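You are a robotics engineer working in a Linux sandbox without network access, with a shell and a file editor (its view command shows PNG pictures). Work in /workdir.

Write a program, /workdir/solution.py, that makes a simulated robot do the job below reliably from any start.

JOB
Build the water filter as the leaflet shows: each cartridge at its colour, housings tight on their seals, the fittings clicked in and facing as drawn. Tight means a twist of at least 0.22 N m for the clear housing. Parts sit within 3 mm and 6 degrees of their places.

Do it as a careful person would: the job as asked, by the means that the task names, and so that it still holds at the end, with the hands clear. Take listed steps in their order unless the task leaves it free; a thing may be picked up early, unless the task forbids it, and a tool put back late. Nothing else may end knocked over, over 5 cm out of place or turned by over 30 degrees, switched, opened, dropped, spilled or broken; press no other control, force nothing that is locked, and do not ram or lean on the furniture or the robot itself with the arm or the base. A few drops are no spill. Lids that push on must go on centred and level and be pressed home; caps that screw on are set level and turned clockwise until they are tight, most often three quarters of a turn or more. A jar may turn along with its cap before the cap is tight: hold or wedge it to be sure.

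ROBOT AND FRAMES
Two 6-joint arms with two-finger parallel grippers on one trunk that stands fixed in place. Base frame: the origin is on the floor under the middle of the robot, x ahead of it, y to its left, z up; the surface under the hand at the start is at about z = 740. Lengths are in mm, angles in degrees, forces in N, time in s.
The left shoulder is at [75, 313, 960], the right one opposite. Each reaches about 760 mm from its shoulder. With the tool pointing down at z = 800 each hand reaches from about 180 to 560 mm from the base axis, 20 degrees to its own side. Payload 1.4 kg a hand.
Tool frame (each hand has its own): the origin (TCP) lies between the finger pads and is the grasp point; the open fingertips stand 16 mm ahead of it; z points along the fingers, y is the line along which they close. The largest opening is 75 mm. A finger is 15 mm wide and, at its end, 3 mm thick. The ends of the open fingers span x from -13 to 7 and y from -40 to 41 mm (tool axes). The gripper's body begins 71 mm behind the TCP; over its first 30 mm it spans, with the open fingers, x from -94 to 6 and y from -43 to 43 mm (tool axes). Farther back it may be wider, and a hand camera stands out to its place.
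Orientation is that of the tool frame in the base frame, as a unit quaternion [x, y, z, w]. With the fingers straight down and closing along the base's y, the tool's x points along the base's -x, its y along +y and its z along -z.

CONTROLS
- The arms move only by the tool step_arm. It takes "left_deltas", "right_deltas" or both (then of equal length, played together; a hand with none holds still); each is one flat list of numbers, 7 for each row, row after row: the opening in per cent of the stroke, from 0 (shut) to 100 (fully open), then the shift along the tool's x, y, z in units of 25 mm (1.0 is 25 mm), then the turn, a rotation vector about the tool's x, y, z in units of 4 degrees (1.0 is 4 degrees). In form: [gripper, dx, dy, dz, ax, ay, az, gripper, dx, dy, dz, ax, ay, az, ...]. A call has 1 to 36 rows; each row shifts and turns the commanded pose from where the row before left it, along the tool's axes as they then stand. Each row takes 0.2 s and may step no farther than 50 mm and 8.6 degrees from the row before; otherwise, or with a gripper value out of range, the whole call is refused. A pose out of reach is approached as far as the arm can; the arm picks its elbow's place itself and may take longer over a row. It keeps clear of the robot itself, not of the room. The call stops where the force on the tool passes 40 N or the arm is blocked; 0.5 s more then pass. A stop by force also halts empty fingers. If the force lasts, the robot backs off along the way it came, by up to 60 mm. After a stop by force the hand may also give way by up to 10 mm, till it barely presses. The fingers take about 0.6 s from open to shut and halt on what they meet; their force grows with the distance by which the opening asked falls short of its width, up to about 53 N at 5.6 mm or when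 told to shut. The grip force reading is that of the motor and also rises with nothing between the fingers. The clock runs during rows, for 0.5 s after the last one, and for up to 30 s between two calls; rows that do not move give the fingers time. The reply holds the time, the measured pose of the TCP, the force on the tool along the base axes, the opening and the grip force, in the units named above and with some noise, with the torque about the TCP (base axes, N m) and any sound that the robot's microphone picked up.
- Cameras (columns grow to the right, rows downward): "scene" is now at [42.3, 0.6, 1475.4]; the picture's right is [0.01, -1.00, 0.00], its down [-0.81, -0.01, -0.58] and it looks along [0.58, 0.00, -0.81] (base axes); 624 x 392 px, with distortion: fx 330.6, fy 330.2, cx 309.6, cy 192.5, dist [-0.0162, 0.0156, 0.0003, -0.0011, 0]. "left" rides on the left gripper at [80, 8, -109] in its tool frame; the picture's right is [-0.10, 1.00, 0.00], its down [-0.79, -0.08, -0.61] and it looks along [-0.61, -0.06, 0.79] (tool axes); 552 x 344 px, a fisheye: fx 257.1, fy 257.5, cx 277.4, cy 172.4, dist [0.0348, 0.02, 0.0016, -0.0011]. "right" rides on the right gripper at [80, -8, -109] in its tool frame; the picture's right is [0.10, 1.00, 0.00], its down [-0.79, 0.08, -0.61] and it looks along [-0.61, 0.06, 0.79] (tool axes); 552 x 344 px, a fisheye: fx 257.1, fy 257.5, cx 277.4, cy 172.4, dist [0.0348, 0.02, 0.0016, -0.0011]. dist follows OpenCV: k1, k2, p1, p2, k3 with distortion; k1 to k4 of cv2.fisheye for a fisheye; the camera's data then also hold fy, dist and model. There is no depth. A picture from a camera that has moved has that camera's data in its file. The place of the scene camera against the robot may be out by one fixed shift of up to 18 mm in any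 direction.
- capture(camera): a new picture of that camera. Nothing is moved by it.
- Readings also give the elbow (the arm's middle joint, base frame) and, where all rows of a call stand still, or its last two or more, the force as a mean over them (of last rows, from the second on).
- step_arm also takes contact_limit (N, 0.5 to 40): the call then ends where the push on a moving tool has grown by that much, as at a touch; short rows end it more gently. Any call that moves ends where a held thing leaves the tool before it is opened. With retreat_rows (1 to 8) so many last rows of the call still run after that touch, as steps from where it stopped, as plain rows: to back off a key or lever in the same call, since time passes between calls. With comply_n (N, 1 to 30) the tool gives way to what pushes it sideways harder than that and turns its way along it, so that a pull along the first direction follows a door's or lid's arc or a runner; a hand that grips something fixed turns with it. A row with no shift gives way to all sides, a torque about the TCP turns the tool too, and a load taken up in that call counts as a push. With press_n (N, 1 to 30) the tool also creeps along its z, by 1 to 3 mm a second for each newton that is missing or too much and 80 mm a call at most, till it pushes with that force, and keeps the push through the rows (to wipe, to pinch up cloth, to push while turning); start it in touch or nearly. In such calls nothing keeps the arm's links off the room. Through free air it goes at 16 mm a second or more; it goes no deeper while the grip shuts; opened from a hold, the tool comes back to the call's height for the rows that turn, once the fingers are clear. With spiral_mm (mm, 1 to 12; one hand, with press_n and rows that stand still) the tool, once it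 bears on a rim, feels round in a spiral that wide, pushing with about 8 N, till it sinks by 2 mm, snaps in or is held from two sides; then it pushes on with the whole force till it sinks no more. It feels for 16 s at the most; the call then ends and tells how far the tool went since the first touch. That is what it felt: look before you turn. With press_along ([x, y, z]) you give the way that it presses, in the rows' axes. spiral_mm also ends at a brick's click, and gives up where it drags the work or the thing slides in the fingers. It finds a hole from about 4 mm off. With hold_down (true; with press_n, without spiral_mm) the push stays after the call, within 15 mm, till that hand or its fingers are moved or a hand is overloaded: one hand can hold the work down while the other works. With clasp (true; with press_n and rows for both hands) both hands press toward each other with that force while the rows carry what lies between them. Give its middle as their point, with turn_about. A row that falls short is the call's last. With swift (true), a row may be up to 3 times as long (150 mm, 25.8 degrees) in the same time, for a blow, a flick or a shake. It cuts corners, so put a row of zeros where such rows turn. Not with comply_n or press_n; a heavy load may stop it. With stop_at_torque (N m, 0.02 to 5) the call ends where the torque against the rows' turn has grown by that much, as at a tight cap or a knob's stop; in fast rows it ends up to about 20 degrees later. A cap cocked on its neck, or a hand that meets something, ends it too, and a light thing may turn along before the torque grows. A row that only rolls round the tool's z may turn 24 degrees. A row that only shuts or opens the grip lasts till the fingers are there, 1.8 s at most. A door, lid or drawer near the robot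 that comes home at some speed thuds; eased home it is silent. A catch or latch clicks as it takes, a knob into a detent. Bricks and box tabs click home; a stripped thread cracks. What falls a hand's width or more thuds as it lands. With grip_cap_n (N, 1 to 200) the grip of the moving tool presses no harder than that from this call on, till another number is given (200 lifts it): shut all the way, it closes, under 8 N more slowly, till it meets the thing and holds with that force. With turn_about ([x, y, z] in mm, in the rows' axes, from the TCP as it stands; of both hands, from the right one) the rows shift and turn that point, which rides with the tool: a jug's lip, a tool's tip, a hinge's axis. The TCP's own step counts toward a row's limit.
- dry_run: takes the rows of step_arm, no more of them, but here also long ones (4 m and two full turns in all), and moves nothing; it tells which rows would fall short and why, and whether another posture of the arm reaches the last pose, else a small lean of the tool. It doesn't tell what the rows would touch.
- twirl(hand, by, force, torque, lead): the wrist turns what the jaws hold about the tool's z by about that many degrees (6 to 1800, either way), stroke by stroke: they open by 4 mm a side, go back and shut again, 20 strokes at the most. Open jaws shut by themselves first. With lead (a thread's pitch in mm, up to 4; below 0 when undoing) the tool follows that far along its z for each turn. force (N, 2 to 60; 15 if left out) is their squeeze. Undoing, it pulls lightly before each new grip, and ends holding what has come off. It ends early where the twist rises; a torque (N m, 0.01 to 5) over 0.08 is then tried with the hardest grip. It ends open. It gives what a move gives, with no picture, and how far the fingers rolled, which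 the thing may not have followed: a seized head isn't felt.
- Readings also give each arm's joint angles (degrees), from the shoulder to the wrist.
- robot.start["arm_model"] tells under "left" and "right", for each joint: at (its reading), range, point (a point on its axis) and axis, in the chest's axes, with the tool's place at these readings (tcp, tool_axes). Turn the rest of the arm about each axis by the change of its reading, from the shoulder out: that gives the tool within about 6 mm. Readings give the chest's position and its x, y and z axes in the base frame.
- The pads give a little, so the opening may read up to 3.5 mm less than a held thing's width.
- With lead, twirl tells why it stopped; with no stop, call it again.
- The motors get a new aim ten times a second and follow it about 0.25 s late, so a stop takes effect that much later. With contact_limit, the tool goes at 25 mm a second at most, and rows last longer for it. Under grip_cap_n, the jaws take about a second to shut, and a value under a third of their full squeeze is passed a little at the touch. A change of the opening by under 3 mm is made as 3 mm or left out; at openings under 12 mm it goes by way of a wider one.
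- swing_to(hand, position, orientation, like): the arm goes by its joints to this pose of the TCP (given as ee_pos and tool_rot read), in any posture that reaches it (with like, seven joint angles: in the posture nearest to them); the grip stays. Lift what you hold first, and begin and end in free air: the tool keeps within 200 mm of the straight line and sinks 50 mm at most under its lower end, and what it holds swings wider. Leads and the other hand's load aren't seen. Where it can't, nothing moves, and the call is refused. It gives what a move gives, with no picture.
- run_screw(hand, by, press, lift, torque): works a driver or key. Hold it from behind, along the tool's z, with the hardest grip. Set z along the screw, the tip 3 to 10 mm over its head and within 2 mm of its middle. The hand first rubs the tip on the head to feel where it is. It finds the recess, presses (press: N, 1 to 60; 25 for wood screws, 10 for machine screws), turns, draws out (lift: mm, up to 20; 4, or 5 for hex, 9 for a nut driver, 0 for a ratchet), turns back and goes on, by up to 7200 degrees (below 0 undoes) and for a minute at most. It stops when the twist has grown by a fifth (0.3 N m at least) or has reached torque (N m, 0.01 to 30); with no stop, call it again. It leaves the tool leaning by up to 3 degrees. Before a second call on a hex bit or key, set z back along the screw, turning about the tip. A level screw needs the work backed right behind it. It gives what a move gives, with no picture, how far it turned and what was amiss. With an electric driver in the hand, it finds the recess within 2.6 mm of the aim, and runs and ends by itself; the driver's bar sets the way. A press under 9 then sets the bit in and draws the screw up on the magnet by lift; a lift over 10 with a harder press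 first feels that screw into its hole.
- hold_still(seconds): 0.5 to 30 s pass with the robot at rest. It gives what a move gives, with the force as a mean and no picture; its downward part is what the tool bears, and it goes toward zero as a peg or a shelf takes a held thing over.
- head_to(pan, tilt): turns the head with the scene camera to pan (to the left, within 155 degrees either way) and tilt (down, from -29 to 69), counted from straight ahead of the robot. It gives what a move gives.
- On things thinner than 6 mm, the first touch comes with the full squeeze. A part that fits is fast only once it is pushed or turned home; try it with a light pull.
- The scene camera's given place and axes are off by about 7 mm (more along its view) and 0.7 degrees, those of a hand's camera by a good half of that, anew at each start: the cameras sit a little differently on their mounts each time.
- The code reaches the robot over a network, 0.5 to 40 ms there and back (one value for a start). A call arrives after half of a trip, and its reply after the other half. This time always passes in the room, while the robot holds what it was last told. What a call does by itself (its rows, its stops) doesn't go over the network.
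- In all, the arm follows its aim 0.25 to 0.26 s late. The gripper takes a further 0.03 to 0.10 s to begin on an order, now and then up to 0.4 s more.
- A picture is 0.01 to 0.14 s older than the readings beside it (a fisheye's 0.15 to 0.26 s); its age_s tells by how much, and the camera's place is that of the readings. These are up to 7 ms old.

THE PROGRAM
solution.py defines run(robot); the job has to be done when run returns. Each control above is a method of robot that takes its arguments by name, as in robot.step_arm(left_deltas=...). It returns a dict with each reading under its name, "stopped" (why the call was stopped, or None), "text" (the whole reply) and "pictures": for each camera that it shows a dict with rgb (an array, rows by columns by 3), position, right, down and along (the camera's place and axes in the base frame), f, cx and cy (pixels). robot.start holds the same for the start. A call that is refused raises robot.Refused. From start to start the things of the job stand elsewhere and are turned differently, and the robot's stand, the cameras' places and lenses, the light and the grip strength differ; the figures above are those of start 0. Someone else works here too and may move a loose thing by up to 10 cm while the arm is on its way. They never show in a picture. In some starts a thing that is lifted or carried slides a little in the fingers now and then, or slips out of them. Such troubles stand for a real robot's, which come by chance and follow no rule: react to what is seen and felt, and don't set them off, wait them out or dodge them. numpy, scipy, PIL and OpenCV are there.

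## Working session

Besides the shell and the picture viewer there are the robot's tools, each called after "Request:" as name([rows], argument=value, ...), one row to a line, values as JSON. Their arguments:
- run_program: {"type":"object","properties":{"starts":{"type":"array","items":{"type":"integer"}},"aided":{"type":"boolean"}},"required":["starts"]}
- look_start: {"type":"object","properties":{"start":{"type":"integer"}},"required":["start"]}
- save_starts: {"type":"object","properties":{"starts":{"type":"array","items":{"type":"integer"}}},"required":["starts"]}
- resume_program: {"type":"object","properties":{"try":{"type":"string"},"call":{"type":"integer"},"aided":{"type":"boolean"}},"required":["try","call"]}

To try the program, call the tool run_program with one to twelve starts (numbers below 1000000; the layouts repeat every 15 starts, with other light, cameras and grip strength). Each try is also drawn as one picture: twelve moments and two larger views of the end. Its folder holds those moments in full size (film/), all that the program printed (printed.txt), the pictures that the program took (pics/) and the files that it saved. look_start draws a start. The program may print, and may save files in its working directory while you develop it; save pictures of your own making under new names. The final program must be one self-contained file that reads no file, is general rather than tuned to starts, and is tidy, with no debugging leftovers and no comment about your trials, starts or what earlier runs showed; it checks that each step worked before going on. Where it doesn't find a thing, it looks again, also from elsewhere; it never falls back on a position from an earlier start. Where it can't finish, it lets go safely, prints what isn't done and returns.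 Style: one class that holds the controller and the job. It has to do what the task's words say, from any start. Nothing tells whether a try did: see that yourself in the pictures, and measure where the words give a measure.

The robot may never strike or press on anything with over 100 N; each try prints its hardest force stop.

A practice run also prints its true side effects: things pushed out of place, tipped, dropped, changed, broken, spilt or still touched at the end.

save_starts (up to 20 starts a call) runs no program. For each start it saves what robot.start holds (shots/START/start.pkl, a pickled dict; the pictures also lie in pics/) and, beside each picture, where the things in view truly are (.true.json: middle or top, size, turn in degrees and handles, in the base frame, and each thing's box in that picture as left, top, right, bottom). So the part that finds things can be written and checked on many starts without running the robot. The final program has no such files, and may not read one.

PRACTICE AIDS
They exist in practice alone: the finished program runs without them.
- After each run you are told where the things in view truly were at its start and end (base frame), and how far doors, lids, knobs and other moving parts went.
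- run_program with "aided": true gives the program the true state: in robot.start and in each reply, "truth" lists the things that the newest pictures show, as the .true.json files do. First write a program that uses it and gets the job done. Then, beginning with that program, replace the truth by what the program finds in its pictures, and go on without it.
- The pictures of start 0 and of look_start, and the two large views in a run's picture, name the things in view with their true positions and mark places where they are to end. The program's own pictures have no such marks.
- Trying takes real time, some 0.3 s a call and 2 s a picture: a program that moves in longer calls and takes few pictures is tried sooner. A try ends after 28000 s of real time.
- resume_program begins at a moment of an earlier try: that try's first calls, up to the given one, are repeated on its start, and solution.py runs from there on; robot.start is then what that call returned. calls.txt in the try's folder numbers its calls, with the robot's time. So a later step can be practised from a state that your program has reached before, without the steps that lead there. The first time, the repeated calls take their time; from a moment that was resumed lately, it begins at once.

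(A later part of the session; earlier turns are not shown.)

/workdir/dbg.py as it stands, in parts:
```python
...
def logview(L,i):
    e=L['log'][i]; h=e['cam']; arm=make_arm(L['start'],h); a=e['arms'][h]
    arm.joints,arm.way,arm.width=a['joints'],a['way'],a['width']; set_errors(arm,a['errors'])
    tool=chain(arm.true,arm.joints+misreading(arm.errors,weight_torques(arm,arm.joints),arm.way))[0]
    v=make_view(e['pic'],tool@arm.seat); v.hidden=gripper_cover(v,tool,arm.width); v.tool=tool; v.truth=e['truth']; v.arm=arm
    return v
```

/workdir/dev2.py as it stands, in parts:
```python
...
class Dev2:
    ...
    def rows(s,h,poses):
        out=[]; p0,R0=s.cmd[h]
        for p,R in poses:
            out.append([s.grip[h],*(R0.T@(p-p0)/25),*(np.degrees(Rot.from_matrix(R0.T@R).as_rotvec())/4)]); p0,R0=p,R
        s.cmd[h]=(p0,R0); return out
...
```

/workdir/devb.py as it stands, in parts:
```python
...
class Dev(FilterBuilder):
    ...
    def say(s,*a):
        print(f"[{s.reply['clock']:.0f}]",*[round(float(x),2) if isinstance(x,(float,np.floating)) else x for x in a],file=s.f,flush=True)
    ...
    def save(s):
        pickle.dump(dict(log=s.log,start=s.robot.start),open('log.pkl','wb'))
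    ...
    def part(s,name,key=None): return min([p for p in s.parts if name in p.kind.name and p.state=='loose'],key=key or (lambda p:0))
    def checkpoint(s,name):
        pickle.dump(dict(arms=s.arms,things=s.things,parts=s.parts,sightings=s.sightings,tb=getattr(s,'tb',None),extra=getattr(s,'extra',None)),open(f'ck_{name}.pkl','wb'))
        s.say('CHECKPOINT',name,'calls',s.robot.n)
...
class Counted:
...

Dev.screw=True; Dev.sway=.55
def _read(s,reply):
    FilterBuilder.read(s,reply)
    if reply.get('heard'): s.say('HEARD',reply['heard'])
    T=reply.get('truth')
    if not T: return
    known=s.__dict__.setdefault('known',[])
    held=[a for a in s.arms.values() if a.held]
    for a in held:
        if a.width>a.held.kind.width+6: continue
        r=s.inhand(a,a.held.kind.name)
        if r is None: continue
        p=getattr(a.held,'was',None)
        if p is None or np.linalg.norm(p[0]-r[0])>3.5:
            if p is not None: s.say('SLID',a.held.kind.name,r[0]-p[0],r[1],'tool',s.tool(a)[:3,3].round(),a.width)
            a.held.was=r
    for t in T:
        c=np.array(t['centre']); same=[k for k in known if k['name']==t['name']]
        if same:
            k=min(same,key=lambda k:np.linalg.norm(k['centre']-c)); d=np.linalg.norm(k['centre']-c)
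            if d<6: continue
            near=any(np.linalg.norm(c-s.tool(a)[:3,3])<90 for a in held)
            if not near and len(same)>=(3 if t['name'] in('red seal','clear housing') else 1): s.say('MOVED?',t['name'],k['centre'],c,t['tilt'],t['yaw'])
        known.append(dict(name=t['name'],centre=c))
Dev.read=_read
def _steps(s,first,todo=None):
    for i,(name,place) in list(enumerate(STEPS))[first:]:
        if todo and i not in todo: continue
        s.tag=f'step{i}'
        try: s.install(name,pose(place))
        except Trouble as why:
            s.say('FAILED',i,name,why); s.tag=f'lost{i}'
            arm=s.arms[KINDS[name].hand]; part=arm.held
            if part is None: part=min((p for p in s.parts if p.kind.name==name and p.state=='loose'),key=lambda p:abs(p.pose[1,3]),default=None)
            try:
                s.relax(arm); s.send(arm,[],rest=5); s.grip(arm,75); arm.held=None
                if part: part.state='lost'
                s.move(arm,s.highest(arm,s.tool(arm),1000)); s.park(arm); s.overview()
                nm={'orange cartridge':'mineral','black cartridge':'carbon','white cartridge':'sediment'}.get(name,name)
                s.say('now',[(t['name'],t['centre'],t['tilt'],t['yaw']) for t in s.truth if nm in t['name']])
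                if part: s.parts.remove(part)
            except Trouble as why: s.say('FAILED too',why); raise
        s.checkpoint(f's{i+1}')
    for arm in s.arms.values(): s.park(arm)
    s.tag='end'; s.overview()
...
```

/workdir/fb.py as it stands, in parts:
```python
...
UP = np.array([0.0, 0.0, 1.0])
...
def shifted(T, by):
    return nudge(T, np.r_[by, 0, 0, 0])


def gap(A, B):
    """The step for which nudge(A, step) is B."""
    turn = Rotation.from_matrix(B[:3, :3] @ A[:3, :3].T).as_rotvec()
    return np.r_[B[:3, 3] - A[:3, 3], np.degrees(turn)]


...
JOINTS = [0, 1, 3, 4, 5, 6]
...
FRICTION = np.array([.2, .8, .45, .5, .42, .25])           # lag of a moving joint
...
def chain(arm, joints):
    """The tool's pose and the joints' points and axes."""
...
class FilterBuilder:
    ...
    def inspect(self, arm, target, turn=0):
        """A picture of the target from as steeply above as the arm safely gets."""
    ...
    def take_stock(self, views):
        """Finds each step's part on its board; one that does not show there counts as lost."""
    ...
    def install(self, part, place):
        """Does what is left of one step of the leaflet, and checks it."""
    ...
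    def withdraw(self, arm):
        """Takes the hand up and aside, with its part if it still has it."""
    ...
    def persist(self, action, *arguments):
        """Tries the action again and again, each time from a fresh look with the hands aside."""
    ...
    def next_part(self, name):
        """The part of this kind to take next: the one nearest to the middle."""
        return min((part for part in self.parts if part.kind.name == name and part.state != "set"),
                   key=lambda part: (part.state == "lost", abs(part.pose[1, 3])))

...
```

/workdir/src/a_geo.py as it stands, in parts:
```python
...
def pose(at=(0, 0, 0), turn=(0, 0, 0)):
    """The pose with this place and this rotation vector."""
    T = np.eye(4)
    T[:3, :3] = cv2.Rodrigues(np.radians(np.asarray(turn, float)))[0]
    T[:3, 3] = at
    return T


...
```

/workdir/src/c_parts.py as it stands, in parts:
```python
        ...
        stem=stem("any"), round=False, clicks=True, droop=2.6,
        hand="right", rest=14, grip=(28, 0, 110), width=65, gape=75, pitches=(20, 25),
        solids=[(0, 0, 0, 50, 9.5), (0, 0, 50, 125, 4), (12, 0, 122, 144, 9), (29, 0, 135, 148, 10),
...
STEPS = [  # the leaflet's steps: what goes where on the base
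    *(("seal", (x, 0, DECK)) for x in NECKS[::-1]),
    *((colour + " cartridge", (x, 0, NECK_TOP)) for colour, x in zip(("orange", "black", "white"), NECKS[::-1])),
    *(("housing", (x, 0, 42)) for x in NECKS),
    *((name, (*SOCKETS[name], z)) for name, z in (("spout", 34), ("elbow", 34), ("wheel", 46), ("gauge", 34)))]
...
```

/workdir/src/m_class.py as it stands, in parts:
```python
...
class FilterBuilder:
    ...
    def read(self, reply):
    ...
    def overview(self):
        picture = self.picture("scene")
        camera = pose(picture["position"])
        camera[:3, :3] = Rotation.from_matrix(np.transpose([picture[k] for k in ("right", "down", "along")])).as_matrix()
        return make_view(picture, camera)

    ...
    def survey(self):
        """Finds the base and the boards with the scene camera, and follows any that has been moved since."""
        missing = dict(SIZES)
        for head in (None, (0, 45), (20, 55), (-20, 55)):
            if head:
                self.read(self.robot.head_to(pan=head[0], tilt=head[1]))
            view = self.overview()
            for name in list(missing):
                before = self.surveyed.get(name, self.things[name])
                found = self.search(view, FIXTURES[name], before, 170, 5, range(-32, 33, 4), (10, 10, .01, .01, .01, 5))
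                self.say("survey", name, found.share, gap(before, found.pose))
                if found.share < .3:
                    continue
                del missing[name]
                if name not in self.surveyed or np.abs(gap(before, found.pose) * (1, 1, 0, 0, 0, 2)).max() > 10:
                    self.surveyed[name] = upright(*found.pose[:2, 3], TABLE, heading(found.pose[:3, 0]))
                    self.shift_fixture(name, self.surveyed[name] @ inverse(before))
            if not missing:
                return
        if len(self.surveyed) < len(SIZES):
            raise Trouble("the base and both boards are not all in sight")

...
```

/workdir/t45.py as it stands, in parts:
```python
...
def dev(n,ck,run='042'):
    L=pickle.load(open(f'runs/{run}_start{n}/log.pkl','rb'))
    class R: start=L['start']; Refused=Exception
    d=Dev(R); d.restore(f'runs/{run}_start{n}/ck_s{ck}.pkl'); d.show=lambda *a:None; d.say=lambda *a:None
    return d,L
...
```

```bash
cd /workdir && cat src/d_vision.py src/e_arm.py; cat tmp/batch1.py; cat t45.py; cat t51.py; cat dbg.py off.py
```

```text
# ---------------------------------------------------------------- pictures


def make_view(picture, camera, hidden=None):
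    """A picture made ready for fitting; camera is its pose and hidden marks pixels to leave out."""
    rgb = picture["rgb"].astype(np.float32)
    return Record(lens=picture, camera=camera, solids=[], rgb=cv2.GaussianBlur(rgb, (0, 0), .7),
                  log=np.log(cv2.GaussianBlur(rgb, (0, 0), 1.0) + 12),
                  hidden=np.zeros(rgb.shape[:2], bool) if hidden is None else hidden)


def project(view, points):
    X = (np.asarray(points, float) - view.camera[:3, 3]) @ view.camera[:3, :3]
    lens, d = view.lens, view.lens["dist"]
    if lens["model"] == "fisheye":
        r = np.hypot(X[..., 0], X[..., 1]) + 1e-12
        a = np.arctan2(r, X[..., 2])
        s = a * a
        k = a * (1 + s * (d[0] + s * (d[1] + s * (d[2] + s * d[3])))) / r
        x, y = X[..., 0] * k, X[..., 1] * k
    else:
        depth = np.maximum(X[..., 2], 1.0)
        a, b = X[..., 0] / depth, X[..., 1] / depth
        s = np.minimum(a * a + b * b, 4.0)
        k = 1 + s * (d[0] + s * (d[1] + s * d[4]))
        x = a * k + 2 * d[2] * a * b + d[3] * (s + 2 * a * a)
        y = b * k + 2 * d[3] * a * b + d[2] * (s + 2 * b * b)
    return np.stack([lens["f"] * x + lens["cx"], lens["fy"] * y + lens["cy"]], -1)


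def sample(image, pixels):
    flat = pixels.reshape(-1, pixels.shape[-2], 2).astype(np.float32)
    out = cv2.remap(image, flat, None, cv2.INTER_LINEAR, borderMode=cv2.BORDER_REPLICATE)
    return out.reshape(pixels.shape[:-1] + image.shape[2:])


def in_sight(view, pixels):
    height, width = view.hidden.shape
    u, v = np.round(pixels[..., 0]).astype(int), np.round(pixels[..., 1]).astype(int)
    inside = (u > 4) & (u < width - 5) & (v > 4) & (v < height - 5)
    return inside & ~view.hidden[np.clip(v, 0, height - 1), np.clip(u, 0, width - 1)]


def unblocked(view, points):
    """Which points no upright cylinder (x, y, z0, z1, r) of the view's solids covers; its own outline shows."""
    eye = view.camera[:3, 3]
    ray = points - eye
    free = np.ones(len(points), bool)
    fall = np.where(np.abs(ray[:, 2]) < 1e-6, 1e-6, ray[:, 2])
    for x, y, z0, z1, r in view.solids:
        span = np.clip(np.sort([(z0 + .5 - eye[2]) / fall, (z1 - .5 - eye[2]) / fall], axis=0), 0, 1)
        to_axis = np.array([x, y]) - eye[:2]
        near = np.clip(ray[:, :2] @ to_axis / (np.sum(ray[:, :2] ** 2, 1) + 1e-9), *span)
        free &= (span[1] <= span[0]) | (np.linalg.norm(near[:, None] * ray[:, :2] - to_axis, axis=1) > r - 1)
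    return free


def contour(view, model, T):
    """The model's outline points at pose T, their normals and tangents, and which of them show."""
    rows = put(T, model)
    ray, tangent, radius = rows[:, :3] - view.camera[:3, 3], rows[:, 3:6], rows[:, 9:10]
    across = np.cross(ray, tangent)
    s = np.clip(radius / (np.linalg.norm(across, axis=1, keepdims=True) + 1e-9), 0, .9)
    back = -unit(ray - tangent * np.sum(ray * tangent, 1, keepdims=True))
    normal = unit(across) * np.sqrt(1 - s * s) + back * s
    shows = np.sum(normal * rows[:, 6:9], 1) > rows[:, 10]
    return rows[:, :3] + radius * normal, normal, tangent, shows


def on_picture(view, points, normal, tangent):
    """Pixels of outline points, and the outward directions there."""
    pixels = project(view, points)
    along = unit(project(view, points + .2 * tangent) - pixels)
    out = np.stack([along[..., 1], -along[..., 0]], -1)
    return pixels, out * np.sign(np.sum(out * (project(view, points + .2 * normal) - pixels), -1, keepdims=True))


def contrast(step, cue):
    """How well steps of log colour (points first) agree with the points' cues."""
    shape = (-1,) + (1,) * (step.ndim - 2)
    directed = np.sum(step * CUE_WEIGHTS[cue].reshape(shape + (3,)), -1)
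    return np.where(cue.reshape(shape) == 0, .5 * np.linalg.norm(step, axis=-1), directed)


def find_edges(view, pixels, out, cue, reach):
    """Offset along out of the best edge within reach of each pixel, and its weight."""
    s = np.arange(-reach - 2, reach + 2.01, .5)
    line = pixels[:, None] + out[:, None] * s[:, None]
    side = 1.2 * np.c_[-out[:, 1], out[:, 0]][:, None]
    log, rgb = (sum(sample(image, line + k * side) for k in (-1, 0, 1)) / 3 for image in (view.log, view.rgb))
    s, rows = s[2:-2], np.arange(len(pixels))
    strength = contrast(log[:, :-4] - log[:, 4:], cue)
    merit = np.minimum(strength, .25 + .15 * strength) * np.exp(-.5 * (s / (1.2 * reach)) ** 2)
    k = np.argmax(merit[:, 2:-2], 1) + 2
    colour = unit(rgb[rows, k - 2] - rgb[rows, k + 6 - (k + 6 >= rgb.shape[1]) * 2])
    slope = np.einsum("nkc,nc->nk", rgb[:, :-4] - rgb[:, 4:], colour)
    nearby = np.abs(np.arange(len(s)) - k[:, None]) <= 3
    j = np.clip(np.argmax(np.where(nearby, slope, -1e9), 1), 1, len(s) - 2)
    a, b, c = slope[rows, j - 1], slope[rows, j], slope[rows, j + 1]
    offset = s[j] + .5 * np.clip(.5 * (a - c) / np.minimum(a - 2 * b + c, -1e-6), -1, 1)
    peak = (b >= a) & (b >= c) & (b > 0)
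    return offset, peak * np.clip((strength[rows, k] - .035) / .08, 0, 1)


def measure(view, model, T, reach):
    """The visible outline against the picture: offsets, weights and their slopes by nudges of T."""
    points, normal, tangent, shows = contour(view, model, T)
    pixels, out = on_picture(view, points, normal, tangent)
    rows = np.flatnonzero(shows & in_sight(view, pixels) & unblocked(view, points))
    points, pixels, out = points[rows], pixels[rows], out[rows]
    offset = weight = np.zeros(0)
    if len(rows):
        offset, weight = find_edges(view, pixels, out, model[rows, 11].astype(int), reach)
    G = np.stack([np.sum((project(view, points + .05 * e) - pixels) * out, 1) / .05 for e in np.eye(3)], 1)
    return Record(rows=rows, pixels=pixels, out=out, offset=offset, weight=weight,
                  slopes=np.c_[G, np.radians(np.cross(points - T[:3, 3], G))])


def fit(views, model, T, spread, reaches=(6, 4, 3, 2, 2), expected=None):
    """Refines the pose T. spread tells how far it may be from the expected one (six sigmas or a covariance)."""
    expected = T if expected is None else expected
    spread = np.asarray(spread, float)
    prior = .5 * (np.diag(spread ** -2) if spread.ndim == 1 else np.linalg.inv(spread))
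    for reach in reaches:
        seen = [measure(view, model, T, reach) for view in views]
        J, offset, weight = (np.concatenate([getattr(m, k) for m in seen]) for k in ("slopes", "offset", "weight"))
        step, drawn = np.zeros(6), prior @ gap(T, expected)
        for width in (.7, .6, .4, .3, .3):
            w = weight / (1 + ((offset - J @ step) / (width * reach)) ** 2) ** 2
            information = J.T @ (J * w[:, None])
            step = np.linalg.solve(information + prior, J.T @ (w * offset) + drawn)
        T = nudge(T, step)
    hits = np.sum(weight * np.exp(-.5 * ((offset - J @ step) / .7) ** 2))
    return Record(pose=T, hits=hits, share=hits / max(len(offset), 1), count=len(offset), information=information)


def scan(view, model, poses, span, step, keep=5):
    """The best fitting of all level shifts, up to span, of these poses."""
    ticks = np.arange(-span, span + .1, step)
    grid = np.stack([*np.meshgrid(ticks, ticks), np.zeros((len(ticks),) * 2)], -1).reshape(-1, 3)
    image = cv2.GaussianBlur(view.log, (0, 0), 1.0)
    found = []
    for T in poses:
        points, normal, tangent, shows = contour(view, model, T)
        rows = np.flatnonzero(shows)
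        rows = rows[np.linspace(0, len(rows) - 1, min(len(rows), 70)).astype(int)]
        out = on_picture(view, points[rows], normal[rows], tangent[rows])[1][:, None] * 2.0
        pixels = project(view, points[rows, None] + grid)
        agree = contrast(sample(image, pixels - out) - sample(image, pixels + out), model[rows, 11].astype(int))
        score = np.mean(in_sight(view, pixels) * np.clip(agree / .2, -.5, 1), 0).reshape(len(ticks), -1)
        peaks = np.flatnonzero(score == ndimage.maximum_filter(score, 5))
        found += [(score.flat[i], T, grid[i]) for i in peaks[np.argsort(-score.flat[peaks])[:keep]]]
    found.sort(key=lambda f: -f[0])
    return [shifted(T, by) for _, T, by in found[:keep]]


# ---------------------------------------------------------------- the arms

JOINTS = [0, 1, 3, 4, 5, 6]
STIFFNESS = np.array([1.4, 1.4, 1.4, .175, .175, .175])    # motor torque for a degree of lag
FRICTION = np.array([.2, .8, .45, .5, .42, .25])           # lag of a moving joint
WRIST_LAG = 8.5                                            # with more, the arm counts as blocked
FLEX = .25                                                 # by how much a newton makes the tool read too low
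BACKLASH = np.array([-.15, -.06, -.02, -.05, -.06, -.08])
USUAL_ERRORS = np.r_[np.zeros(12), 0, .07, .03, .25, .6, 0, 0, 0, 0, 0, -.9, 0]
ERROR_SPREAD = np.r_[2, 1.5, 1.5, 2.5, 2.5, 2.5, 4, 4, 4, .4, .4, .4,
                     .01, .05, .05, .25, .25, .01, 9, 4, 3, .4, .5, .5]
FINGERTIP = np.array([6.5, 0, 15])
FINGER_EDGE = np.array([[-41.75, 1.48, -27], [-6.33, -.2, 13.78], [6.51, 0, 14.96],
                        [6.68, 2.59, 14.72], [6.63, 7.38, -11.88], [6.93, 22.9, -50]])


def make_arm(start, hand):
    model, side = start["arm_model"][hand], 1 if hand == "left" else -1
    chest = np.array(start["chest position"])
    home = pose(model["tcp"] + chest)
    home[:3, :3] = Rotation.from_matrix(np.transpose(model["tool_axes"])).as_matrix()
    camera = pose((80, 8 * side, -109.5))
    camera[:3, :3] = Rotation.from_matrix(np.transpose(
        [[-.0975 * side, .9952, 0], [-.7873, -.0772 * side, -.6117], [-.6088, -.0597 * side, .7911]])).as_matrix()
    zero = np.array(model["at"])[JOINTS]
    arm = Record(name=hand, side=side, zero=zero, limits=np.array(model["range"])[JOINTS], home=home,
                 points=np.array(model["point"])[JOINTS] + chest, axes=unit(np.array(model["axis"])[JOINTS]),
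                 camera=camera, joints=zero.copy(), aim=zero.copy(), way=np.zeros(6),
                 opening=75.0, width=75.0, held=None)
    set_errors(arm, USUAL_ERRORS)
    return arm


def chain(arm, joints):
    """The tool's pose and the joints' points and axes."""
    T, points, axes = np.eye(4), np.zeros((6, 3)), np.zeros((6, 3))
    for i in range(6):
        points[i], axes[i] = carry(T, arm.points[i]), T[:3, :3] @ arm.axes[i]
        turn = pose(turn=arm.axes[i] * (joints[i] - arm.zero[i]))
        turn[:3, 3] = arm.points[i] - turn[:3, :3] @ arm.points[i]
        T = T @ turn
    return T @ arm.home, points, axes


def jacobian(arm, joints):
    """The tool's pose, and its nudge for a degree of each joint."""
    T, points, axes = chain(arm, joints)
    return T, np.c_[np.radians(np.cross(axes, T[:3, 3] - points)), axes].T


def solve(arm, target, joints):
    """Joint angles for a tool pose, found from these on, and by how much they miss it."""
    scale = np.array([1, 1, 1, 3, 3, 3.0])
    for _ in range(40):
        T, J = jacobian(arm, joints)
        error, J = gap(T, target) * scale, J * scale[:, None]
        if np.linalg.norm(error) < .02:
            break
        step = np.linalg.solve(J.T @ J + .01 * np.eye(6), J.T @ error)
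        joints = np.clip(joints + step * min(1, 20 / np.abs(step).max()), *arm.limits.T)
    return joints, np.linalg.norm(error)


def weight_torques(arm, joints):
    T, points, axes = chain(arm, joints)
    middles = np.r_[(points[1:4] + points[2:5]) / 2, [points[5], carry(T, (-35, 0, -85))]]
    weights = np.outer([1.3, 1.0, .4, .4, .7], -9.81 * UP)
    return np.array([np.sum(np.cross(middles - points[j], weights)[max(0, j - 1):], 0) @ axes[j] / 1000
                     for j in range(6)])


def pushing_lag(arm, joints, point, force):
    """The joints' lag with which the tool's point pushes down, leaning ahead where the wrist is too weak."""
    tool, J = jacobian(arm, joints)
    per_newton = np.degrees(lever(tool[:3, :3] @ point) @ J)[:3] / 1000 / STIFFNESS
    down, ahead = -force * per_newton[2], unit(tool[:3, 2] * (1, 1, 0)) @ per_newton
    return down + ahead * max(0, down[3] - WRIST_LAG) / max(-ahead[3], .3)


def misreading(errors, torques, way):
    """True joint angles less the read ones."""
    return errors[:6] + errors[12:18] * torques + BACKLASH * way


def meets_trunk(arm, joints):
    """Whether the arm is folded so far that the hand's camera comes too near the trunk."""
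    x, y, z = carry(chain(arm, joints - arm.errors[:6])[0], (85, 0, -122)) - arm.points[0]
    return x < 129 if z < -25 else np.hypot(x, y) < 95


def finger_model(width):
    rows = []
    for side in (1, -1):
        edge = FINGER_EDGE * (1, side, 1) + (0, side * width / 2, 0)
        rows += [bits(spaced(a, b, n), (a - b) * side, UP, 0, -2, "dark", False)
                 for a, b, n in zip(edge, edge[1:], (16, 3, 1, 10, 14))]
    return np.concatenate(rows)


def gripper_cover(view, tool, width):
    """The pixels that the camera's own gripper covers."""
    finger = np.r_[FINGER_EDGE, [[7, 29, -58], [7, 20, -70], [-60, 2, -55], [7, 0, -60]]]
    body = np.array(list(product((-70, 7), (-48, 48), (-68, -100))), float)
    cover = np.zeros(view.hidden.shape, np.uint8)
    for corners in (finger + (0, width / 2, 0), finger * (1, -1, 1) - (0, width / 2, 0), body):
        lines = np.concatenate([spaced(a, b, 8) for a in corners for b in corners])
        hull = cv2.convexHull(project(view, carry(tool, lines)).round().astype(np.int32))
        cv2.fillConvexPoly(cover, hull, 1)
    return cv2.dilate(cover, np.ones((7, 7), np.uint8)) > 0


def gripper_points(width):
    """Points on the surface of the hand, its camera and the wrist, in the tool's frame."""
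    corners = [[-6.3, 0, 14], [6.6, 0, 15], [6.6, 2.6, 15], [6.6, 7.4, -12], [7, 23, -50], [7, 29, -58], [-45, 27, -58],
               [-92, 25, -58], [-92, 2, -48], [-60, 2, -40], [-42, 1.5, -27], [-6.3, 3, 14], [-30, 20, -45]]
    finger = np.concatenate([np.linspace(a, b, 4) for a, b in zip(corners, corners[1:])]) + (0, width / 2, 0)
    body = list(product(np.linspace(-94, 6, 6), np.linspace(-43, 43, 5), (-66, -90)))
    wrist = np.concatenate([32 * spokes(8) + (x, 0, z) for x, z in ((-43, -115), (-43, -150), (-43, -195), (-105, -145))])
    camera = np.r_[list(product((65, 100), (-21, 0, 21), (-105, -134))), spaced((-10, 0, -121), (65, 0, -121), 5)]
    return np.r_[finger, finger * (1, -1, 1), body, wrist, camera]


def set_errors(arm, errors):
    """errors: joint offsets, the camera's seat, extra flex and the arm's mounting, six numbers each."""
    root = pose(arm.points[0])
    mounting = nudge(root, errors[18:]) @ inverse(root)
    arm.errors, arm.seat = errors, nudge(arm.camera, errors[6:12])
    arm.true = Record(zero=arm.zero, limits=arm.limits, home=mounting @ arm.home,
                      points=carry(mounting, arm.points), axes=arm.axes @ mounting[:3, :3].T)


def lever(offset):
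    """Turns a nudge of a body about one point into the nudge of a point that far from it."""
    out = np.eye(6)
    out[:3, 3:] = np.radians(np.cross(np.eye(3), offset)).T
    return out


def sighting(arm, camera, found, thing):
    """What the fit of a thing on the table (or, with None, of the fingers) tells about the arm."""
    scatter = lever(found.pose[:3, 3] - camera[:3, 3]) * (np.repeat((.3, .1), 3) if thing else np.repeat((.1, .03), 3))
    noise = .25 * np.linalg.inv(found.information + 1e-4 * np.eye(6)) + scatter @ scatter.T
    return Record(arm=arm, joints=arm.joints, way=arm.way, torques=weight_torques(arm, arm.joints), thing=thing,
                  seen=inverse(camera) @ found.pose, camera=camera, pose=found.pose, misfit=0.0,
                  whiten=np.linalg.cholesky(np.linalg.inv(noise)).T)


def calibrate(arms, sightings, things):
    """Fits the arms' errors and the things' poses on the table to the sightings."""
    of_arm = {arm.name: 24 * i for i, arm in enumerate(arms)}
    of_thing = {name: 24 * len(arms) + 3 * i for i, name in enumerate(things)}
    size = 24 * len(arms) + 3 * len(things) + 1
    for _ in range(4):
        table = next(iter(things.values()))[2, 3]
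        H = np.diag(np.r_[np.tile(ERROR_SPREAD, len(arms)), np.tile((200, 200, 30), len(things)), 1.0] ** -2)
        b = H @ np.r_[np.ravel([USUAL_ERRORS - arm.errors for arm in arms]), np.zeros(3 * len(things)), TABLE - table]
        for s in sightings:
            arm, J, i = s.arm, np.zeros((6, size)), of_arm[s.arm.name]
            tool, thing = np.eye(4), np.eye(4)
            if s.thing:
                tool, by_joint = jacobian(arm.true, s.joints + misreading(arm.errors, s.torques, s.way))
                thing = things[s.thing]
                by_joint = lever(thing[:3, 3] - tool[:3, 3]) @ by_joint
                J[:, i:i + 6], J[:, i + 12:i + 18] = by_joint, by_joint * s.torques
                J[:, i + 18:i + 24] = lever(thing[:3, 3] - arm.true.points[0])
                J[[0, 1, 5, 2], [*range(of_thing[s.thing], of_thing[s.thing] + 3), -1]] = -1
            camera = tool @ arm.seat
            J[:, i + 6:i + 12] = lever(thing[:3, 3] - camera[:3, 3]) @ np.kron(np.eye(2), tool[:3, :3])
            J, error = s.whiten @ J, s.whiten @ gap(camera @ s.seen, thing)
            s.misfit = np.linalg.norm(error)
            weight = 1 / np.sqrt(1 + (s.misfit / 4) ** 2)
            H, b = H + weight * J.T @ J, b + weight * J.T @ error
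        step = np.linalg.solve(H, b)
        for arm in arms:
            set_errors(arm, arm.errors + step[of_arm[arm.name]:][:24])
        for name in things:
            x, y, yaw = step[of_thing[name]:][:3]
            things[name] = nudge(things[name], (x, y, step[-1], 0, 0, yaw))

import sys; sys.path.insert(0,'/workdir')
from devb import *
def run(robot):
    d=Dev(robot); d.screw=False
    if int(abs(robot.start['left_ee_pos'][0])*10)%3==0:
        d.say('COCKING'); d.sway=0; lay=d.lay_seal; offs=[(3,0),(-2.5,1.5),(0,-3)]
        d.lay_seal=lambda arm,seat,way: lay(arm,shifted(seat,(*offs.pop(),0)),way)
    try: d.build()
    except Exception: d.say('CRASHED',traceback.format_exc()[-700:])
    finally: d.save()
from devb import *
import glob,re,ast
def dev(n,ck,run='042'):
    L=pickle.load(open(f'runs/{run}_start{n}/log.pkl','rb'))
    class R: start=L['start']; Refused=Exception
    d=Dev(R); d.restore(f'runs/{run}_start{n}/ck_s{ck}.pkl'); d.show=lambda *a:None; d.say=lambda *a:None
    return d,L
if __name__=='__main__':
  ims=[]
  for n,yaw in ((2,-4),(4,-3),(5,-4),(8,-3)):
    d,L=dev(n,10); idx=[i for i,e in enumerate(L['log']) if e['tag']=='step9']
    v=logview(L,idx[-1]); B=d.landmark(v,'base'); v.solids=[]
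    T=B@upright(160,30,34,yaw); K=KINDS['spout']
    f=fit([v],K.model,T,(1,1,1.5,.3,.3,5),(3,2,2)); print(n,gap(T,f.pose),f.share)
    ims.append(paint(v,[(K.model,T)],3,box=800))
  cv2.imwrite('tmp/w.png',grid(ims[:2],2))
from t45 import *
import time
for n in (0,1,2,4,5,6,8,9,10,12):
    d,L=dev(n,9); part=d.part('spout'); arm=d.arms['right']; goal=d.things['base']@pose((160,30,34)); out=[]
    for p in (15,20,25,30):
        T=d.hold_pose(part.kind,goal,0,p)
        out.append((p,round(solve(arm.true,T,np.array([0,35,80,20,90,0.]))[0][2]),round(d.best_yaw(arm,part,goal,p,34)[0],1),round(d.best_yaw(arm,part,part.pose,p,40)[0],1)))
    print(n,np.array(out).tolist())
for n in (0,2,4,9):
    d,L=dev(n,13); d.surveyed={}; d.say=lambda *a:print('  ',*a); first=[e for e in L['log'] if e['cam']=='scene']
    d.things={name: upright(480, y, TABLE, -90) for name, y in (("base", 0), ("left", 340), ("right", -340))}; d.parts=[]
    for e in (first[0],first[-1]):
        d.picture=lambda c:e['pic']; t=time.time()
        try: d.survey()
        except AttributeError as x: print('head')
        print(n,time.time()-t)
import fb, numpy as np, cv2, pickle
from fb import *
np.set_printoptions(suppress=True,linewidth=220,precision=2)
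def paint(view,items,sc=2,gain=1.2,reach=2,box=None):
    im=cv2.resize(np.clip(view.lens['rgb'][...,::-1]*float(gain),0,255).astype(np.uint8),None,fx=sc,fy=sc,interpolation=cv2.INTER_CUBIC).copy()
    hid=cv2.resize(view.hidden.astype(np.uint8),None,fx=sc,fy=sc,interpolation=cv2.INTER_NEAREST)
    cs,_=cv2.findContours(hid,cv2.RETR_LIST,cv2.CHAIN_APPROX_NONE); cv2.drawContours(im,cs,-1,(90,90,0),1)
    allp=[]
    for model,T in items:
        m=measure(view,model,T,reach)
        for q,o,off,w in zip(m.pixels,m.out,m.offset,m.weight):
            a=tuple((((q+.5)*sc-.5)*16).round().astype(int).tolist()); b=tuple((((q+o*off+.5)*sc-.5)*16).round().astype(int).tolist())
            if w>.3: cv2.line(im,a,b,(255,0,255),1,cv2.LINE_AA,4)
            cv2.circle(im,a,14,(0,255,0) if w>.3 else (0,0,255),-1,cv2.LINE_AA,4); allp.append(q)
    if box and allp:
        c=(np.min(allp,0)+np.max(allp,0))/2*sc
        im=cv2.getRectSubPix(im,(box,box),(float(round(c[0])),float(round(c[1]))))
    return im[::-1,::-1] if view.lens['model']=='fisheye' else im
def truthpose(t,dz=0): return upright(*t['centre'][:2],t['foot_top_z'][0]+dz,t['yaw'])
def grid(ims,cols):
    h=max(i.shape[0] for i in ims);w=max(i.shape[1] for i in ims); W=np.zeros((h*((len(ims)+cols-1)//cols),w*cols,3),np.uint8)
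    for k,im in enumerate(ims): W[k//cols*h:k//cols*h+im.shape[0],k%cols*w:k%cols*w+im.shape[1]]=im
    return W
def logview(L,i):
    e=L['log'][i]; h=e['cam']; arm=make_arm(L['start'],h); a=e['arms'][h]
    arm.joints,arm.way,arm.width=a['joints'],a['way'],a['width']; set_errors(arm,a['errors'])
    tool=chain(arm.true,arm.joints+misreading(arm.errors,weight_torques(arm,arm.joints),arm.way))[0]
    v=make_view(e['pic'],tool@arm.seat); v.hidden=gripper_cover(v,tool,arm.width); v.tool=tool; v.truth=e['truth']; v.arm=arm
    return v
"offline builder from the truth of a saved start"
import json,glob
from dbg import *
class Off(FilterBuilder):
    def __init__(s,n):
        st=pickle.load(open(f'shots/{n}/start.pkl','rb'))
        class R: start=st
        super().__init__(R)
        s.T=json.load(open(glob.glob(f'shots/{n}/**/*scene*.true.json',recursive=True)[0]))
        if isinstance(s.T,dict): s.T=s.T.get('things',s.T)
        for t in s.T:
            nm=t['name']
            k={'filter base':'base','cartridge board':'left','housing board':'right'}.get(nm)
            if k: s.things[k]=upright(*t['centre'][:2],TABLE,t['yaw'])
        for hand,items in (('left',[('seal',(-84,-90)),('seal',(0,-90)),('seal',(84,-90))]),('right',[])): pass
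        for t in s.T:
            nm={'red seal':'seal','sediment cartridge':'white cartridge','carbon cartridge':'black cartridge','mineral cartridge':'orange cartridge','clear housing':'housing','inlet elbow':'elbow','pressure gauge':'gauge','swan-neck spout':'spout','tap wheel':'wheel'}.get(t['name'])
            if nm:
                T=upright(*t['centre'][:2],TABLE+KINDS[nm].rest,t['yaw'])@pose(({'spout':-26,'elbow':8.5}.get(nm,0),0,0))
                s.parts.append(Record(kind=KINDS[nm],pose=T,state='loose',in_hand=None))
    def say(s,*a): pass
    def upto(s,k):
        for name,at in STEPS[:k]:
            p=min((p for p in s.parts if p.kind.name==name and p.state=='loose'),key=lambda p:abs(p.pose[1,3]))
            p.pose=s.things['base']@pose(at); p.state='set'
```

```bash
cd /workdir && python - <<'E'
import re
p='src/c_parts.py'; s=open(p).read()
s=s.replace("pitches=(20, 25),","pitches=(20, 25, 30),"); open(p,'w').write(s)
p='src/m_class.py'; s=open(p).read()
s=s.replace("(1, 1, 0, 0, 0, 2)).max() > 10:","(1, 1, 0, 0, 0, 2)).max() > 16:"); open(p,'w').write(s)
p='devb.py'; s=open(p).read()
i=s.index("def _steps(s,first,todo=None):")
s=s[:i]+'''def _withdraw(s,arm):
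    FilterBuilder.withdraw(s,arm)
Dev.withdraw=_withdraw
def _survey(s):
    FilterBuilder.survey(s)
    if s.parts: s.say('TRUTH',[(t['name'][-9:],np.round(t['centre']).astype(int).tolist(),t['tilt'],t['yaw']) for t in (s.truth or [])])
Dev.survey=_survey
def _install(s,part,place):
    s.tag=f"step{[i for i,(n,p) in enumerate(STEPS) if n==part.kind.name and np.allclose(p,place[:3,3])][0]}"
    FilterBuilder.install(s,part,place)
Dev.install=_install
def _resume(s,first,last=13):
    todo=list(STEPS)[first:last]; k=first
    try:
        for name,place in todo:
            s.heard=''; s.persist(s.install,s.next_part(name),pose(place)); k+=1; s.checkpoint(f's{k}')
    except Trouble as why: s.say('GAVE UP',k,why)
    s.persist(s.finish)
Dev.resume=_resume
def guard(d,f):
    try:
        f(); d.tag='end'; d.overview()
    except Exception: d.say('CRASHED',traceback.format_exc()[-900:])
    finally: d.save()
'''
s=s.replace("np.linalg.norm(p[0]-r[0])>3.5","np.linalg.norm(p[0]-r[0])>8")
s=s.replace("Dev.screw=True; Dev.sway=.55","Dev.screw=True")
s=s.replace("dict(arms=s.arms,things=s.things,","dict(arms=s.arms,surveyed=s.surveyed,things=s.things,")
open(p,'w').write(s)
E
./build.sh && python -c "import devb" && cat > t52.py <<'E'
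from t45 import *
import time,sys
# offline test of take_stock with the logged calibration views
for n in map(int,sys.argv[1:]):
    d,L=dev(n,0); old=d.parts; views={}
    for hand in ('left','right'):
        idx=[i for i,e in enumerate(L['log']) if e['cam']==hand and e['tag']==''][:13][-4:]
        vs=[]
        for i in idx:
            e=L['log'][i]; e['arms'][hand]['errors']=d.arms[hand].errors; vs.append(logview(L,i))
        views[hand]=vs
    out=[]; d.say=lambda *a:out.append((a[1][:6],round(a[2],2),a[3]))
    t=time.process_time(); d.take_stock(views)
    err=[round(min(np.linalg.norm(gap(p.pose,o.pose)[:3]) for o in old if o.kind is p.kind),1) for p in d.parts]
    print(n,round(time.process_time()-t),[(o[0],float(o[1]),o[2]) for o in out],np.array(err),[p.kind.name for p in d.parts if p.state=='lost'])
    print('  misfit',np.round([s.misfit for s in d.sightings],1))
E
(python t52.py 0 1 2 3 4 5 > tmp/a.txt &  python t52.py 6 8 9 10 11 12 > tmp/b.txt; wait); cat tmp/a.txt tmp/b.txt
```

```text
0 10 [('seal', 0.88, 320), ('seal', 0.85, 320), ('seal', 0.84, 286), ('orange', 0.82, 234), ('black ', 0.9, 231), ('white ', 0.71, 303), ('housin', 0.69, 613), ('housin', 0.72, 427), ('housin', 0.62, 428), ('spout', 0.59, 432), ('elbow', 0.56, 326), ('wheel', 0.59, 338), ('gauge', 0.71, 330)] [0.  0.  0.  0.  0.3 0.  0.  0.1 0.1 1.8 0.6 1.5 0.2] []
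  misfit [0.7 2.1 0.8 0.6 2.  1.5 1.4 1.3 1.2 1.6 1.9 4.8 2.2 0.7 2.  1.9 2.5 1.7 1.7 1.3 1.7 0.8 2.8 3.3 4.3 4. ]
1 10 [('seal', 0.86, 320), ('seal', 0.83, 284), ('seal', 0.83, 282), ('orange', 0.87, 238), ('black ', 0.89, 257), ('white ', 0.7, 302), ('housin', 0.67, 609), ('housin', 0.7, 444), ('housin', 0.66, 433), ('spout', 0.55, 440), ('elbow', 0.57, 324), ('wheel', 0.61, 335), ('gauge', 0.67, 331)] [0.  0.  0.  0.  0.  0.  0.  0.  0.2 0.8 0.2 1.8 0.3] []
  misfit [1.  2.2 1.8 1.5 2.3 1.2 1.3 1.4 1.4 4.  2.7 2.6 2.6 0.9 2.1 2.3 1.  1.8 2.6 2.3 1.7 1.5 5.9 3.1 2.7 4.6]
2 10 [('seal', 0.85, 320), ('seal', 0.83, 284), ('seal', 0.84, 279), ('orange', 0.83, 246), ('black ', 0.82, 241), ('white ', 0.72, 303), ('housin', 0.72, 610), ('housin', 0.74, 422), ('housin', 0.69, 426), ('spout', 0.59, 434), ('elbow', 0.58, 325), ('wheel', 0.63, 342), ('gauge', 0.67, 332)] [0.  0.  0.  0.  0.  0.  0.  0.  0.1 1.4 0.3 1.6 0.2] []
  misfit [1.  1.9 1.8 1.5 2.6 2.5 2.2 1.3 1.4 4.6 3.2 3.1 3.5 0.6 2.  1.8 1.8 1.8 1.7 2.1 1.3 2.2 2.7 4.  5.2 4.5]
3 9 [('seal', 0.87, 320), ('seal', 0.81, 296), ('seal', 0.83, 281), ('orange', 0.89, 257), ('black ', 0.85, 240), ('white ', 0.67, 302), ('housin', 0.67, 614), ('housin', 0.71, 435), ('housin', 0.63, 436), ('spout', 0.54, 438), ('elbow', 0.55, 327), ('wheel', 0.63, 339), ('gauge', 0.67, 329)] [0.  0.  0.  0.  0.  0.  0.  0.  0.  1.4 0.4 1.3 0.1] []
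  misfit [1.2 2.3 1.3 1.1 2.3 1.5 1.4 0.8 1.  5.3 2.8 2.2 3.4 0.7 1.4 2.8 1.1 1.8 2.6 1.8 1.4 1.9 2.2 3.4 5.3 4.9]
4 10 [('seal', 0.83, 320), ('seal', 0.8, 284), ('seal', 0.81, 274), ('orange', 0.82, 259), ('black ', 0.85, 225), ('white ', 0.76, 303), ('housin', 0.71, 612), ('housin', 0.74, 434), ('housin', 0.68, 434), ('spout', 0.6, 434), ('elbow', 0.56, 325), ('wheel', 0.63, 338), ('gauge', 0.64, 330)] [0.  0.  0.  0.  0.  0.  0.  0.  0.  1.  0.8 1.9 0.4] []
  misfit [1.  1.7 1.4 1.9 2.8 1.4 3.  1.9 2.  3.2 3.8 3.7 2.3 0.7 2.3 2.1 1.5 1.3 2.2 1.3 1.  1.1 2.6 3.4 4.8 4.2]
5 10 [('seal', 0.8, 320), ('seal', 0.77, 295), ('seal', 0.78, 288), ('orange', 0.79, 247), ('black ', 0.83, 243), ('white ', 0.67, 303), ('housin', 0.69, 610), ('housin', 0.73, 435), ('housin', 0.7, 406), ('spout', 0.58, 426), ('elbow', 0.44, 326), ('wheel', 0.62, 343), ('gauge', 0.59, 330)] [0.  0.  0.  0.  0.  0.  0.  0.  0.  1.2 1.2 1.3 0.4] []
  misfit [1.1 1.2 1.6 2.  2.1 1.3 2.7 2.  1.4 5.6 3.1 2.5 3.8 0.7 1.8 1.9 1.7 1.7 2.2 1.6 1.3 1.1 2.6 3.5 4.4 4.3]
6 10 [('seal', 0.86, 314), ('seal', 0.85, 282), ('seal', 0.82, 273), ('orange', 0.89, 247), ('black ', 0.88, 253), ('white ', 0.74, 302), ('housin', 0.68, 611), ('housin', 0.73, 442), ('housin', 0.7, 450), ('spout', 0.57, 434), ('elbow', 0.54, 325), ('wheel', 0.59, 337), ('gauge', 0.67, 331)] [0.  0.  0.  0.  0.  0.  0.  0.  0.  1.5 0.1 1.4 0.2] []
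  misfit [0.9 2.2 1.6 4.7 1.1 1.2 1.8 0.9 1.3 4.5 2.8 2.1 2.9 0.9 1.7 2.7 6.1 1.9 2.2 2.4 1.4 1.  2.8 3.8 5.9 4.4]
8 10 [('seal', 0.89, 320), ('seal', 0.87, 320), ('seal', 0.86, 288), ('orange', 0.89, 236), ('black ', 0.89, 257), ('white ', 0.77, 287), ('housin', 0.71, 603), ('housin', 0.68, 477), ('housin', 0.78, 390), ('spout', 0.55, 435), ('elbow', 0.65, 325), ('wheel', 0.61, 341), ('gauge', 0.75, 329)] [0.  0.  0.  0.  0.  0.  0.  0.  0.  0.9 0.1 1.3 0.3] []
  misfit [1.  2.1 1.  4.5 1.2 1.5 0.9 1.6 1.5 2.  1.9 4.4 2.1 0.9 2.5 1.4 5.8 1.7 2.1 2.3 1.9 0.9 3.1 4.  5.9 4.7]
9 10 [('seal', 0.91, 320), ('seal', 0.86, 288), ('seal', 0.87, 282), ('orange', 0.92, 242), ('black ', 0.81, 238), ('white ', 0.79, 303), ('housin', 0.68, 609), ('housin', 0.74, 424), ('housin', 0.66, 447), ('spout', 0.57, 428), ('elbow', 0.62, 326), ('wheel', 0.62, 342), ('gauge', 0.73, 331)] [0.  0.  0.  0.  0.  0.  0.  0.  0.  0.6 0.2 1.8 0.3] []
  misfit [0.9 2.6 1.7 1.7 1.3 1.4 1.1 1.5 1.  4.8 3.1 2.2 2.2 1.3 2.5 2.2 3.5 1.8 2.9 1.4 1.  1.2 2.7 4.2 5.5 4.8]
10 9 [('seal', 0.83, 320), ('seal', 0.83, 282), ('seal', 0.8, 286), ('orange', 0.84, 229), ('black ', 0.79, 257), ('white ', 0.74, 302), ('housin', 0.66, 612), ('housin', 0.65, 488), ('housin', 0.71, 421), ('spout', 0.55, 443), ('elbow', 0.57, 326), ('wheel', 0.59, 342), ('gauge', 0.68, 332)] [0.  0.  0.  0.  0.  0.  0.  0.1 0.  1.4 0.3 1.8 0.2] []
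  misfit [0.8 2.4 1.5 2.5 2.  1.2 1.4 1.3 1.3 4.5 3.4 3.6 2.7 0.6 1.2 2.9 0.9 1.3 2.8 2.8 1.8 1.6 2.4 2.6 4.3 4.6]
11 10 [('seal', 0.86, 320), ('seal', 0.86, 298), ('seal', 0.83, 285), ('orange', 0.9, 230), ('black ', 0.9, 247), ('white ', 0.66, 302), ('housin', 0.67, 610), ('housin', 0.72, 437), ('housin', 0.7, 438), ('spout', 0.57, 435), ('elbow', 0.55, 325), ('wheel', 0.59, 338), ('gauge', 0.68, 331)] [0.  0.  0.  0.  0.  0.  0.  0.  0.2 1.5 0.2 1.8 0.1] []
  misfit [1.  2.6 2.1 2.2 1.5 1.1 1.5 1.6 1.6 6.4 2.2 1.7 2.1 0.6 1.9 2.3 6.5 2.2 1.1 2.6 2.  1.  2.8 3.  4.6 5.7]
12 10 [('seal', 0.9, 320), ('seal', 0.86, 282), ('seal', 0.87, 273), ('orange', 0.92, 232), ('black ', 0.89, 266), ('white ', 0.74, 303), ('housin', 0.64, 610), ('housin', 0.7, 425), ('housin', 0.64, 414), ('spout', 0.53, 433), ('elbow', 0.6, 326), ('wheel', 0.6, 342), ('gauge', 0.7, 329)] [0.  0.  0.  0.  0.  0.  0.  0.  0.1 0.8 0.3 1.1 0.2] []
  misfit [1.  2.  1.7 1.7 1.9 1.2 1.3 1.3 1.5 4.4 2.8 2.9 3.1 0.9 2.2 2.  5.2 1.5 2.9 2.5 1.3 1.1 2.3 3.4 5.3 5.2]
```

```bash
cd /workdir && cat > mock.py <<'E'
"smoke test: a perfect robot and perfect fits"
import sys, random
from t45 import *
import fb
n=int(sys.argv[1]); random.seed(int(sys.argv[2]) if len(sys.argv)>2 else 0); flaky=float(sys.argv[3]) if len(sys.argv)>3 else 0
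d,L=dev(n,0)
class Robot:
    Refused=type('Refused',(Exception,),{}); start=L['start']
    def __init__(s): s.r=dict(L['start']); s.r['truth']=None; s.cl=0; s.strokes=0
    def out(s,stopped=None,heard=None):
        r=dict(s.r,stopped=stopped,heard=heard,clock=s.cl)
        for a in d.arms.values():
            j=np.zeros(7); j[JOINTS]=s.q[a.name]; r[a.name+'_joint angles']=j; r[a.name+'_ee_pos']=chain(a,s.q[a.name])[0][:3,3]
            r[a.name+'_width']=a.opening if a.opening>0 else getattr(s,'w',33)
        return r
    def step_arm(s,**k):
        a=d.arms['left' if 'left_deltas' in k else 'right']; rows=np.reshape(k[a.name+'_deltas'],(-1,7)); s.cl+=.2*len(rows)+.5
        assert len(rows)<=36 and np.linalg.norm(rows[:,1:4],axis=1).max()<2 and np.linalg.norm(rows[:,4:],axis=1).max()<2.15
        import inspect
        names=[f.function for f in inspect.stack(0)]
        if 'grip' in names and 'grasp' in names: s.w=[f for f in inspect.stack(0) if f.function=='grasp'][0].frame.f_locals['kind'].width
        if 'grip' in names and 'screw_tight' in names: s.w=33
        if 'click_home' in names: return s.out(heard='snap' if random.random()<.4 else None)
        if 'sink' in names and np.abs(a.aim-a.joints).max()>3 or s.push: return s.out()
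        dq=a.aim-s.q[a.name]; s.q[a.name]=s.q[a.name]+np.sign(dq)*np.maximum(np.abs(dq)-FRICTION,0)
        if 'twist' in names:
            s.strokes+=1
            if s.strokes>7:
                if s.strokes>8: s.strokes=0
                else: return s.out('the torque grew by the amount asked')
                s.q[a.name]=a.joints; return s.out('the torque grew by the amount asked')
        if random.random()<flaky/20: return s.out('blocked')
        return s.out()
    def swing_to(s,**k): return s.out()
    def head_to(s,**k): return s.out()
    def capture(s,camera): return dict(pictures={camera:[e for e in L['log'] if e['cam']==camera][0]['pic']})
R=Robot(); R.q={h:a.joints.copy() for h,a in d.arms.items()}; R.push=0
d.robot=Counted(R); d.say=lambda *a:print(*a) if a[0] in ('TROUBLE','CRASHED','DONE','strokes') else None; d.checkpoint=lambda n:None; d.save=lambda:None
d.surveyed=dict(d.things)
for p in d.parts: p.turned=0
_follow=FilterBuilder.follow
def follow(s,arm,poses,push=0,**k):
    R.push=push>0 and 'stop_at_torque' not in k
    try: _follow(s,arm,poses,push,**k)
    finally: R.push=0
FilterBuilder.follow=follow
fb.fit=lambda views,model,T,*a,**k: Record(pose=T if random.random()>flaky or len(model)>300 else shifted(T,6*UP),hits=100,share=.8 if random.random()>flaky else .1,count=100,information=np.eye(6))
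fb.scan=lambda view,model,poses,*a:[poses[len(poses)//2]]
d.get_bearings=lambda:None
guard(d,d.build); print('clock',R.cl,d.robot.n)
E
time python mock.py 2 2>&1 | tail -30
```

```text
DONE seal [([-205.2, -202.4, 22.0], 0, 16)] 
DONE seal [([-205.2, -202.4, 22.0], 0, 16)] 
DONE seal [([-205.2, -202.4, 22.0], 0, 16)] 
DONE orange cartridge [] 
DONE black cartridge [] 
DONE white cartridge [] 
TROUBLE the housing does not go on
TROUBLE the housing does not go on
TROUBLE the housing does not go on
TROUBLE the housing does not go on
TROUBLE the housing does not go on
TROUBLE the housing does not go on
Stopped because the housing does not go on. Not done: housing, housing, housing, spout, elbow, wheel, gauge.
clock 927.000000000005 965
real	0m12.785s
user	0m12.565s
sys	0m0.330s
```

```bash
cd /workdir && sed -i "s/if 'sink' in names and np.abs(a.aim-a.joints).max()>3 or s.push: return s.out()/if s.push: return s.out()/; s/^d.get_bearings=lambda:None/d.get_bearings=lambda:None; KINDS['housing'].weight=0/" mock.py && (python mock.py 2 > tmp/a.txt 2>&1 & python mock.py 0 1 .06 > tmp/b.txt 2>&1; wait); cut -c1-150 tmp/a.txt; cut -c1-150 tmp/b.txt
```

```text
DONE seal [([-205.2, -202.4, 22.0], 0, 16)] 
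DONE seal [([-205.2, -202.4, 22.0], 0, 16)] 
DONE seal [([-205.2, -202.4, 22.0], 0, 16)] 
DONE orange cartridge [] 
DONE black cartridge [] 
DONE white cartridge [] 
strokes left 30 28.228862303799982 -71.77113769620001
TROUBLE the housing does not get tight
strokes left 30 28.22886230379998 -71.77113769620001
TROUBLE the housing does not get tight
strokes left 30 28.228862303799975 -71.77113769620003
TROUBLE the housing does not get tight
strokes left 30 28.228862303799968 -71.77113769620003
TROUBLE the housing does not get tight
strokes left 30 28.228862303799964 -71.77113769620004
TROUBLE the housing does not get tight
strokes left 30 28.228862303799957 -71.77113769620004
TROUBLE the housing does not get tight
Stopped because the housing does not get tight. Not done: housing, housing, housing, spout, elbow, wheel, gauge.
clock 1695.200000000012 1017
TROUBLE blocked
DONE seal [] 
DONE seal [] 
DONE seal [] 
TROUBLE the base is not where it was
DONE orange cartridge [] 
TROUBLE the black cartridge is not where it was
TROUBLE the black cartridge is not to be found standing anywhere
TROUBLE the black cartridge is not to be found standing anywhere
TROUBLE the black cartridge is not to be found standing anywhere
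TROUBLE the black cartridge is not to be found standing anywhere
TROUBLE the black cartridge is not to be found standing anywhere
Stopped because the black cartridge is not to be found standing anywhere. Not done: black cartridge, white cartridge, housing, housing, housing, spout
clock 369.3999999999997 411
```

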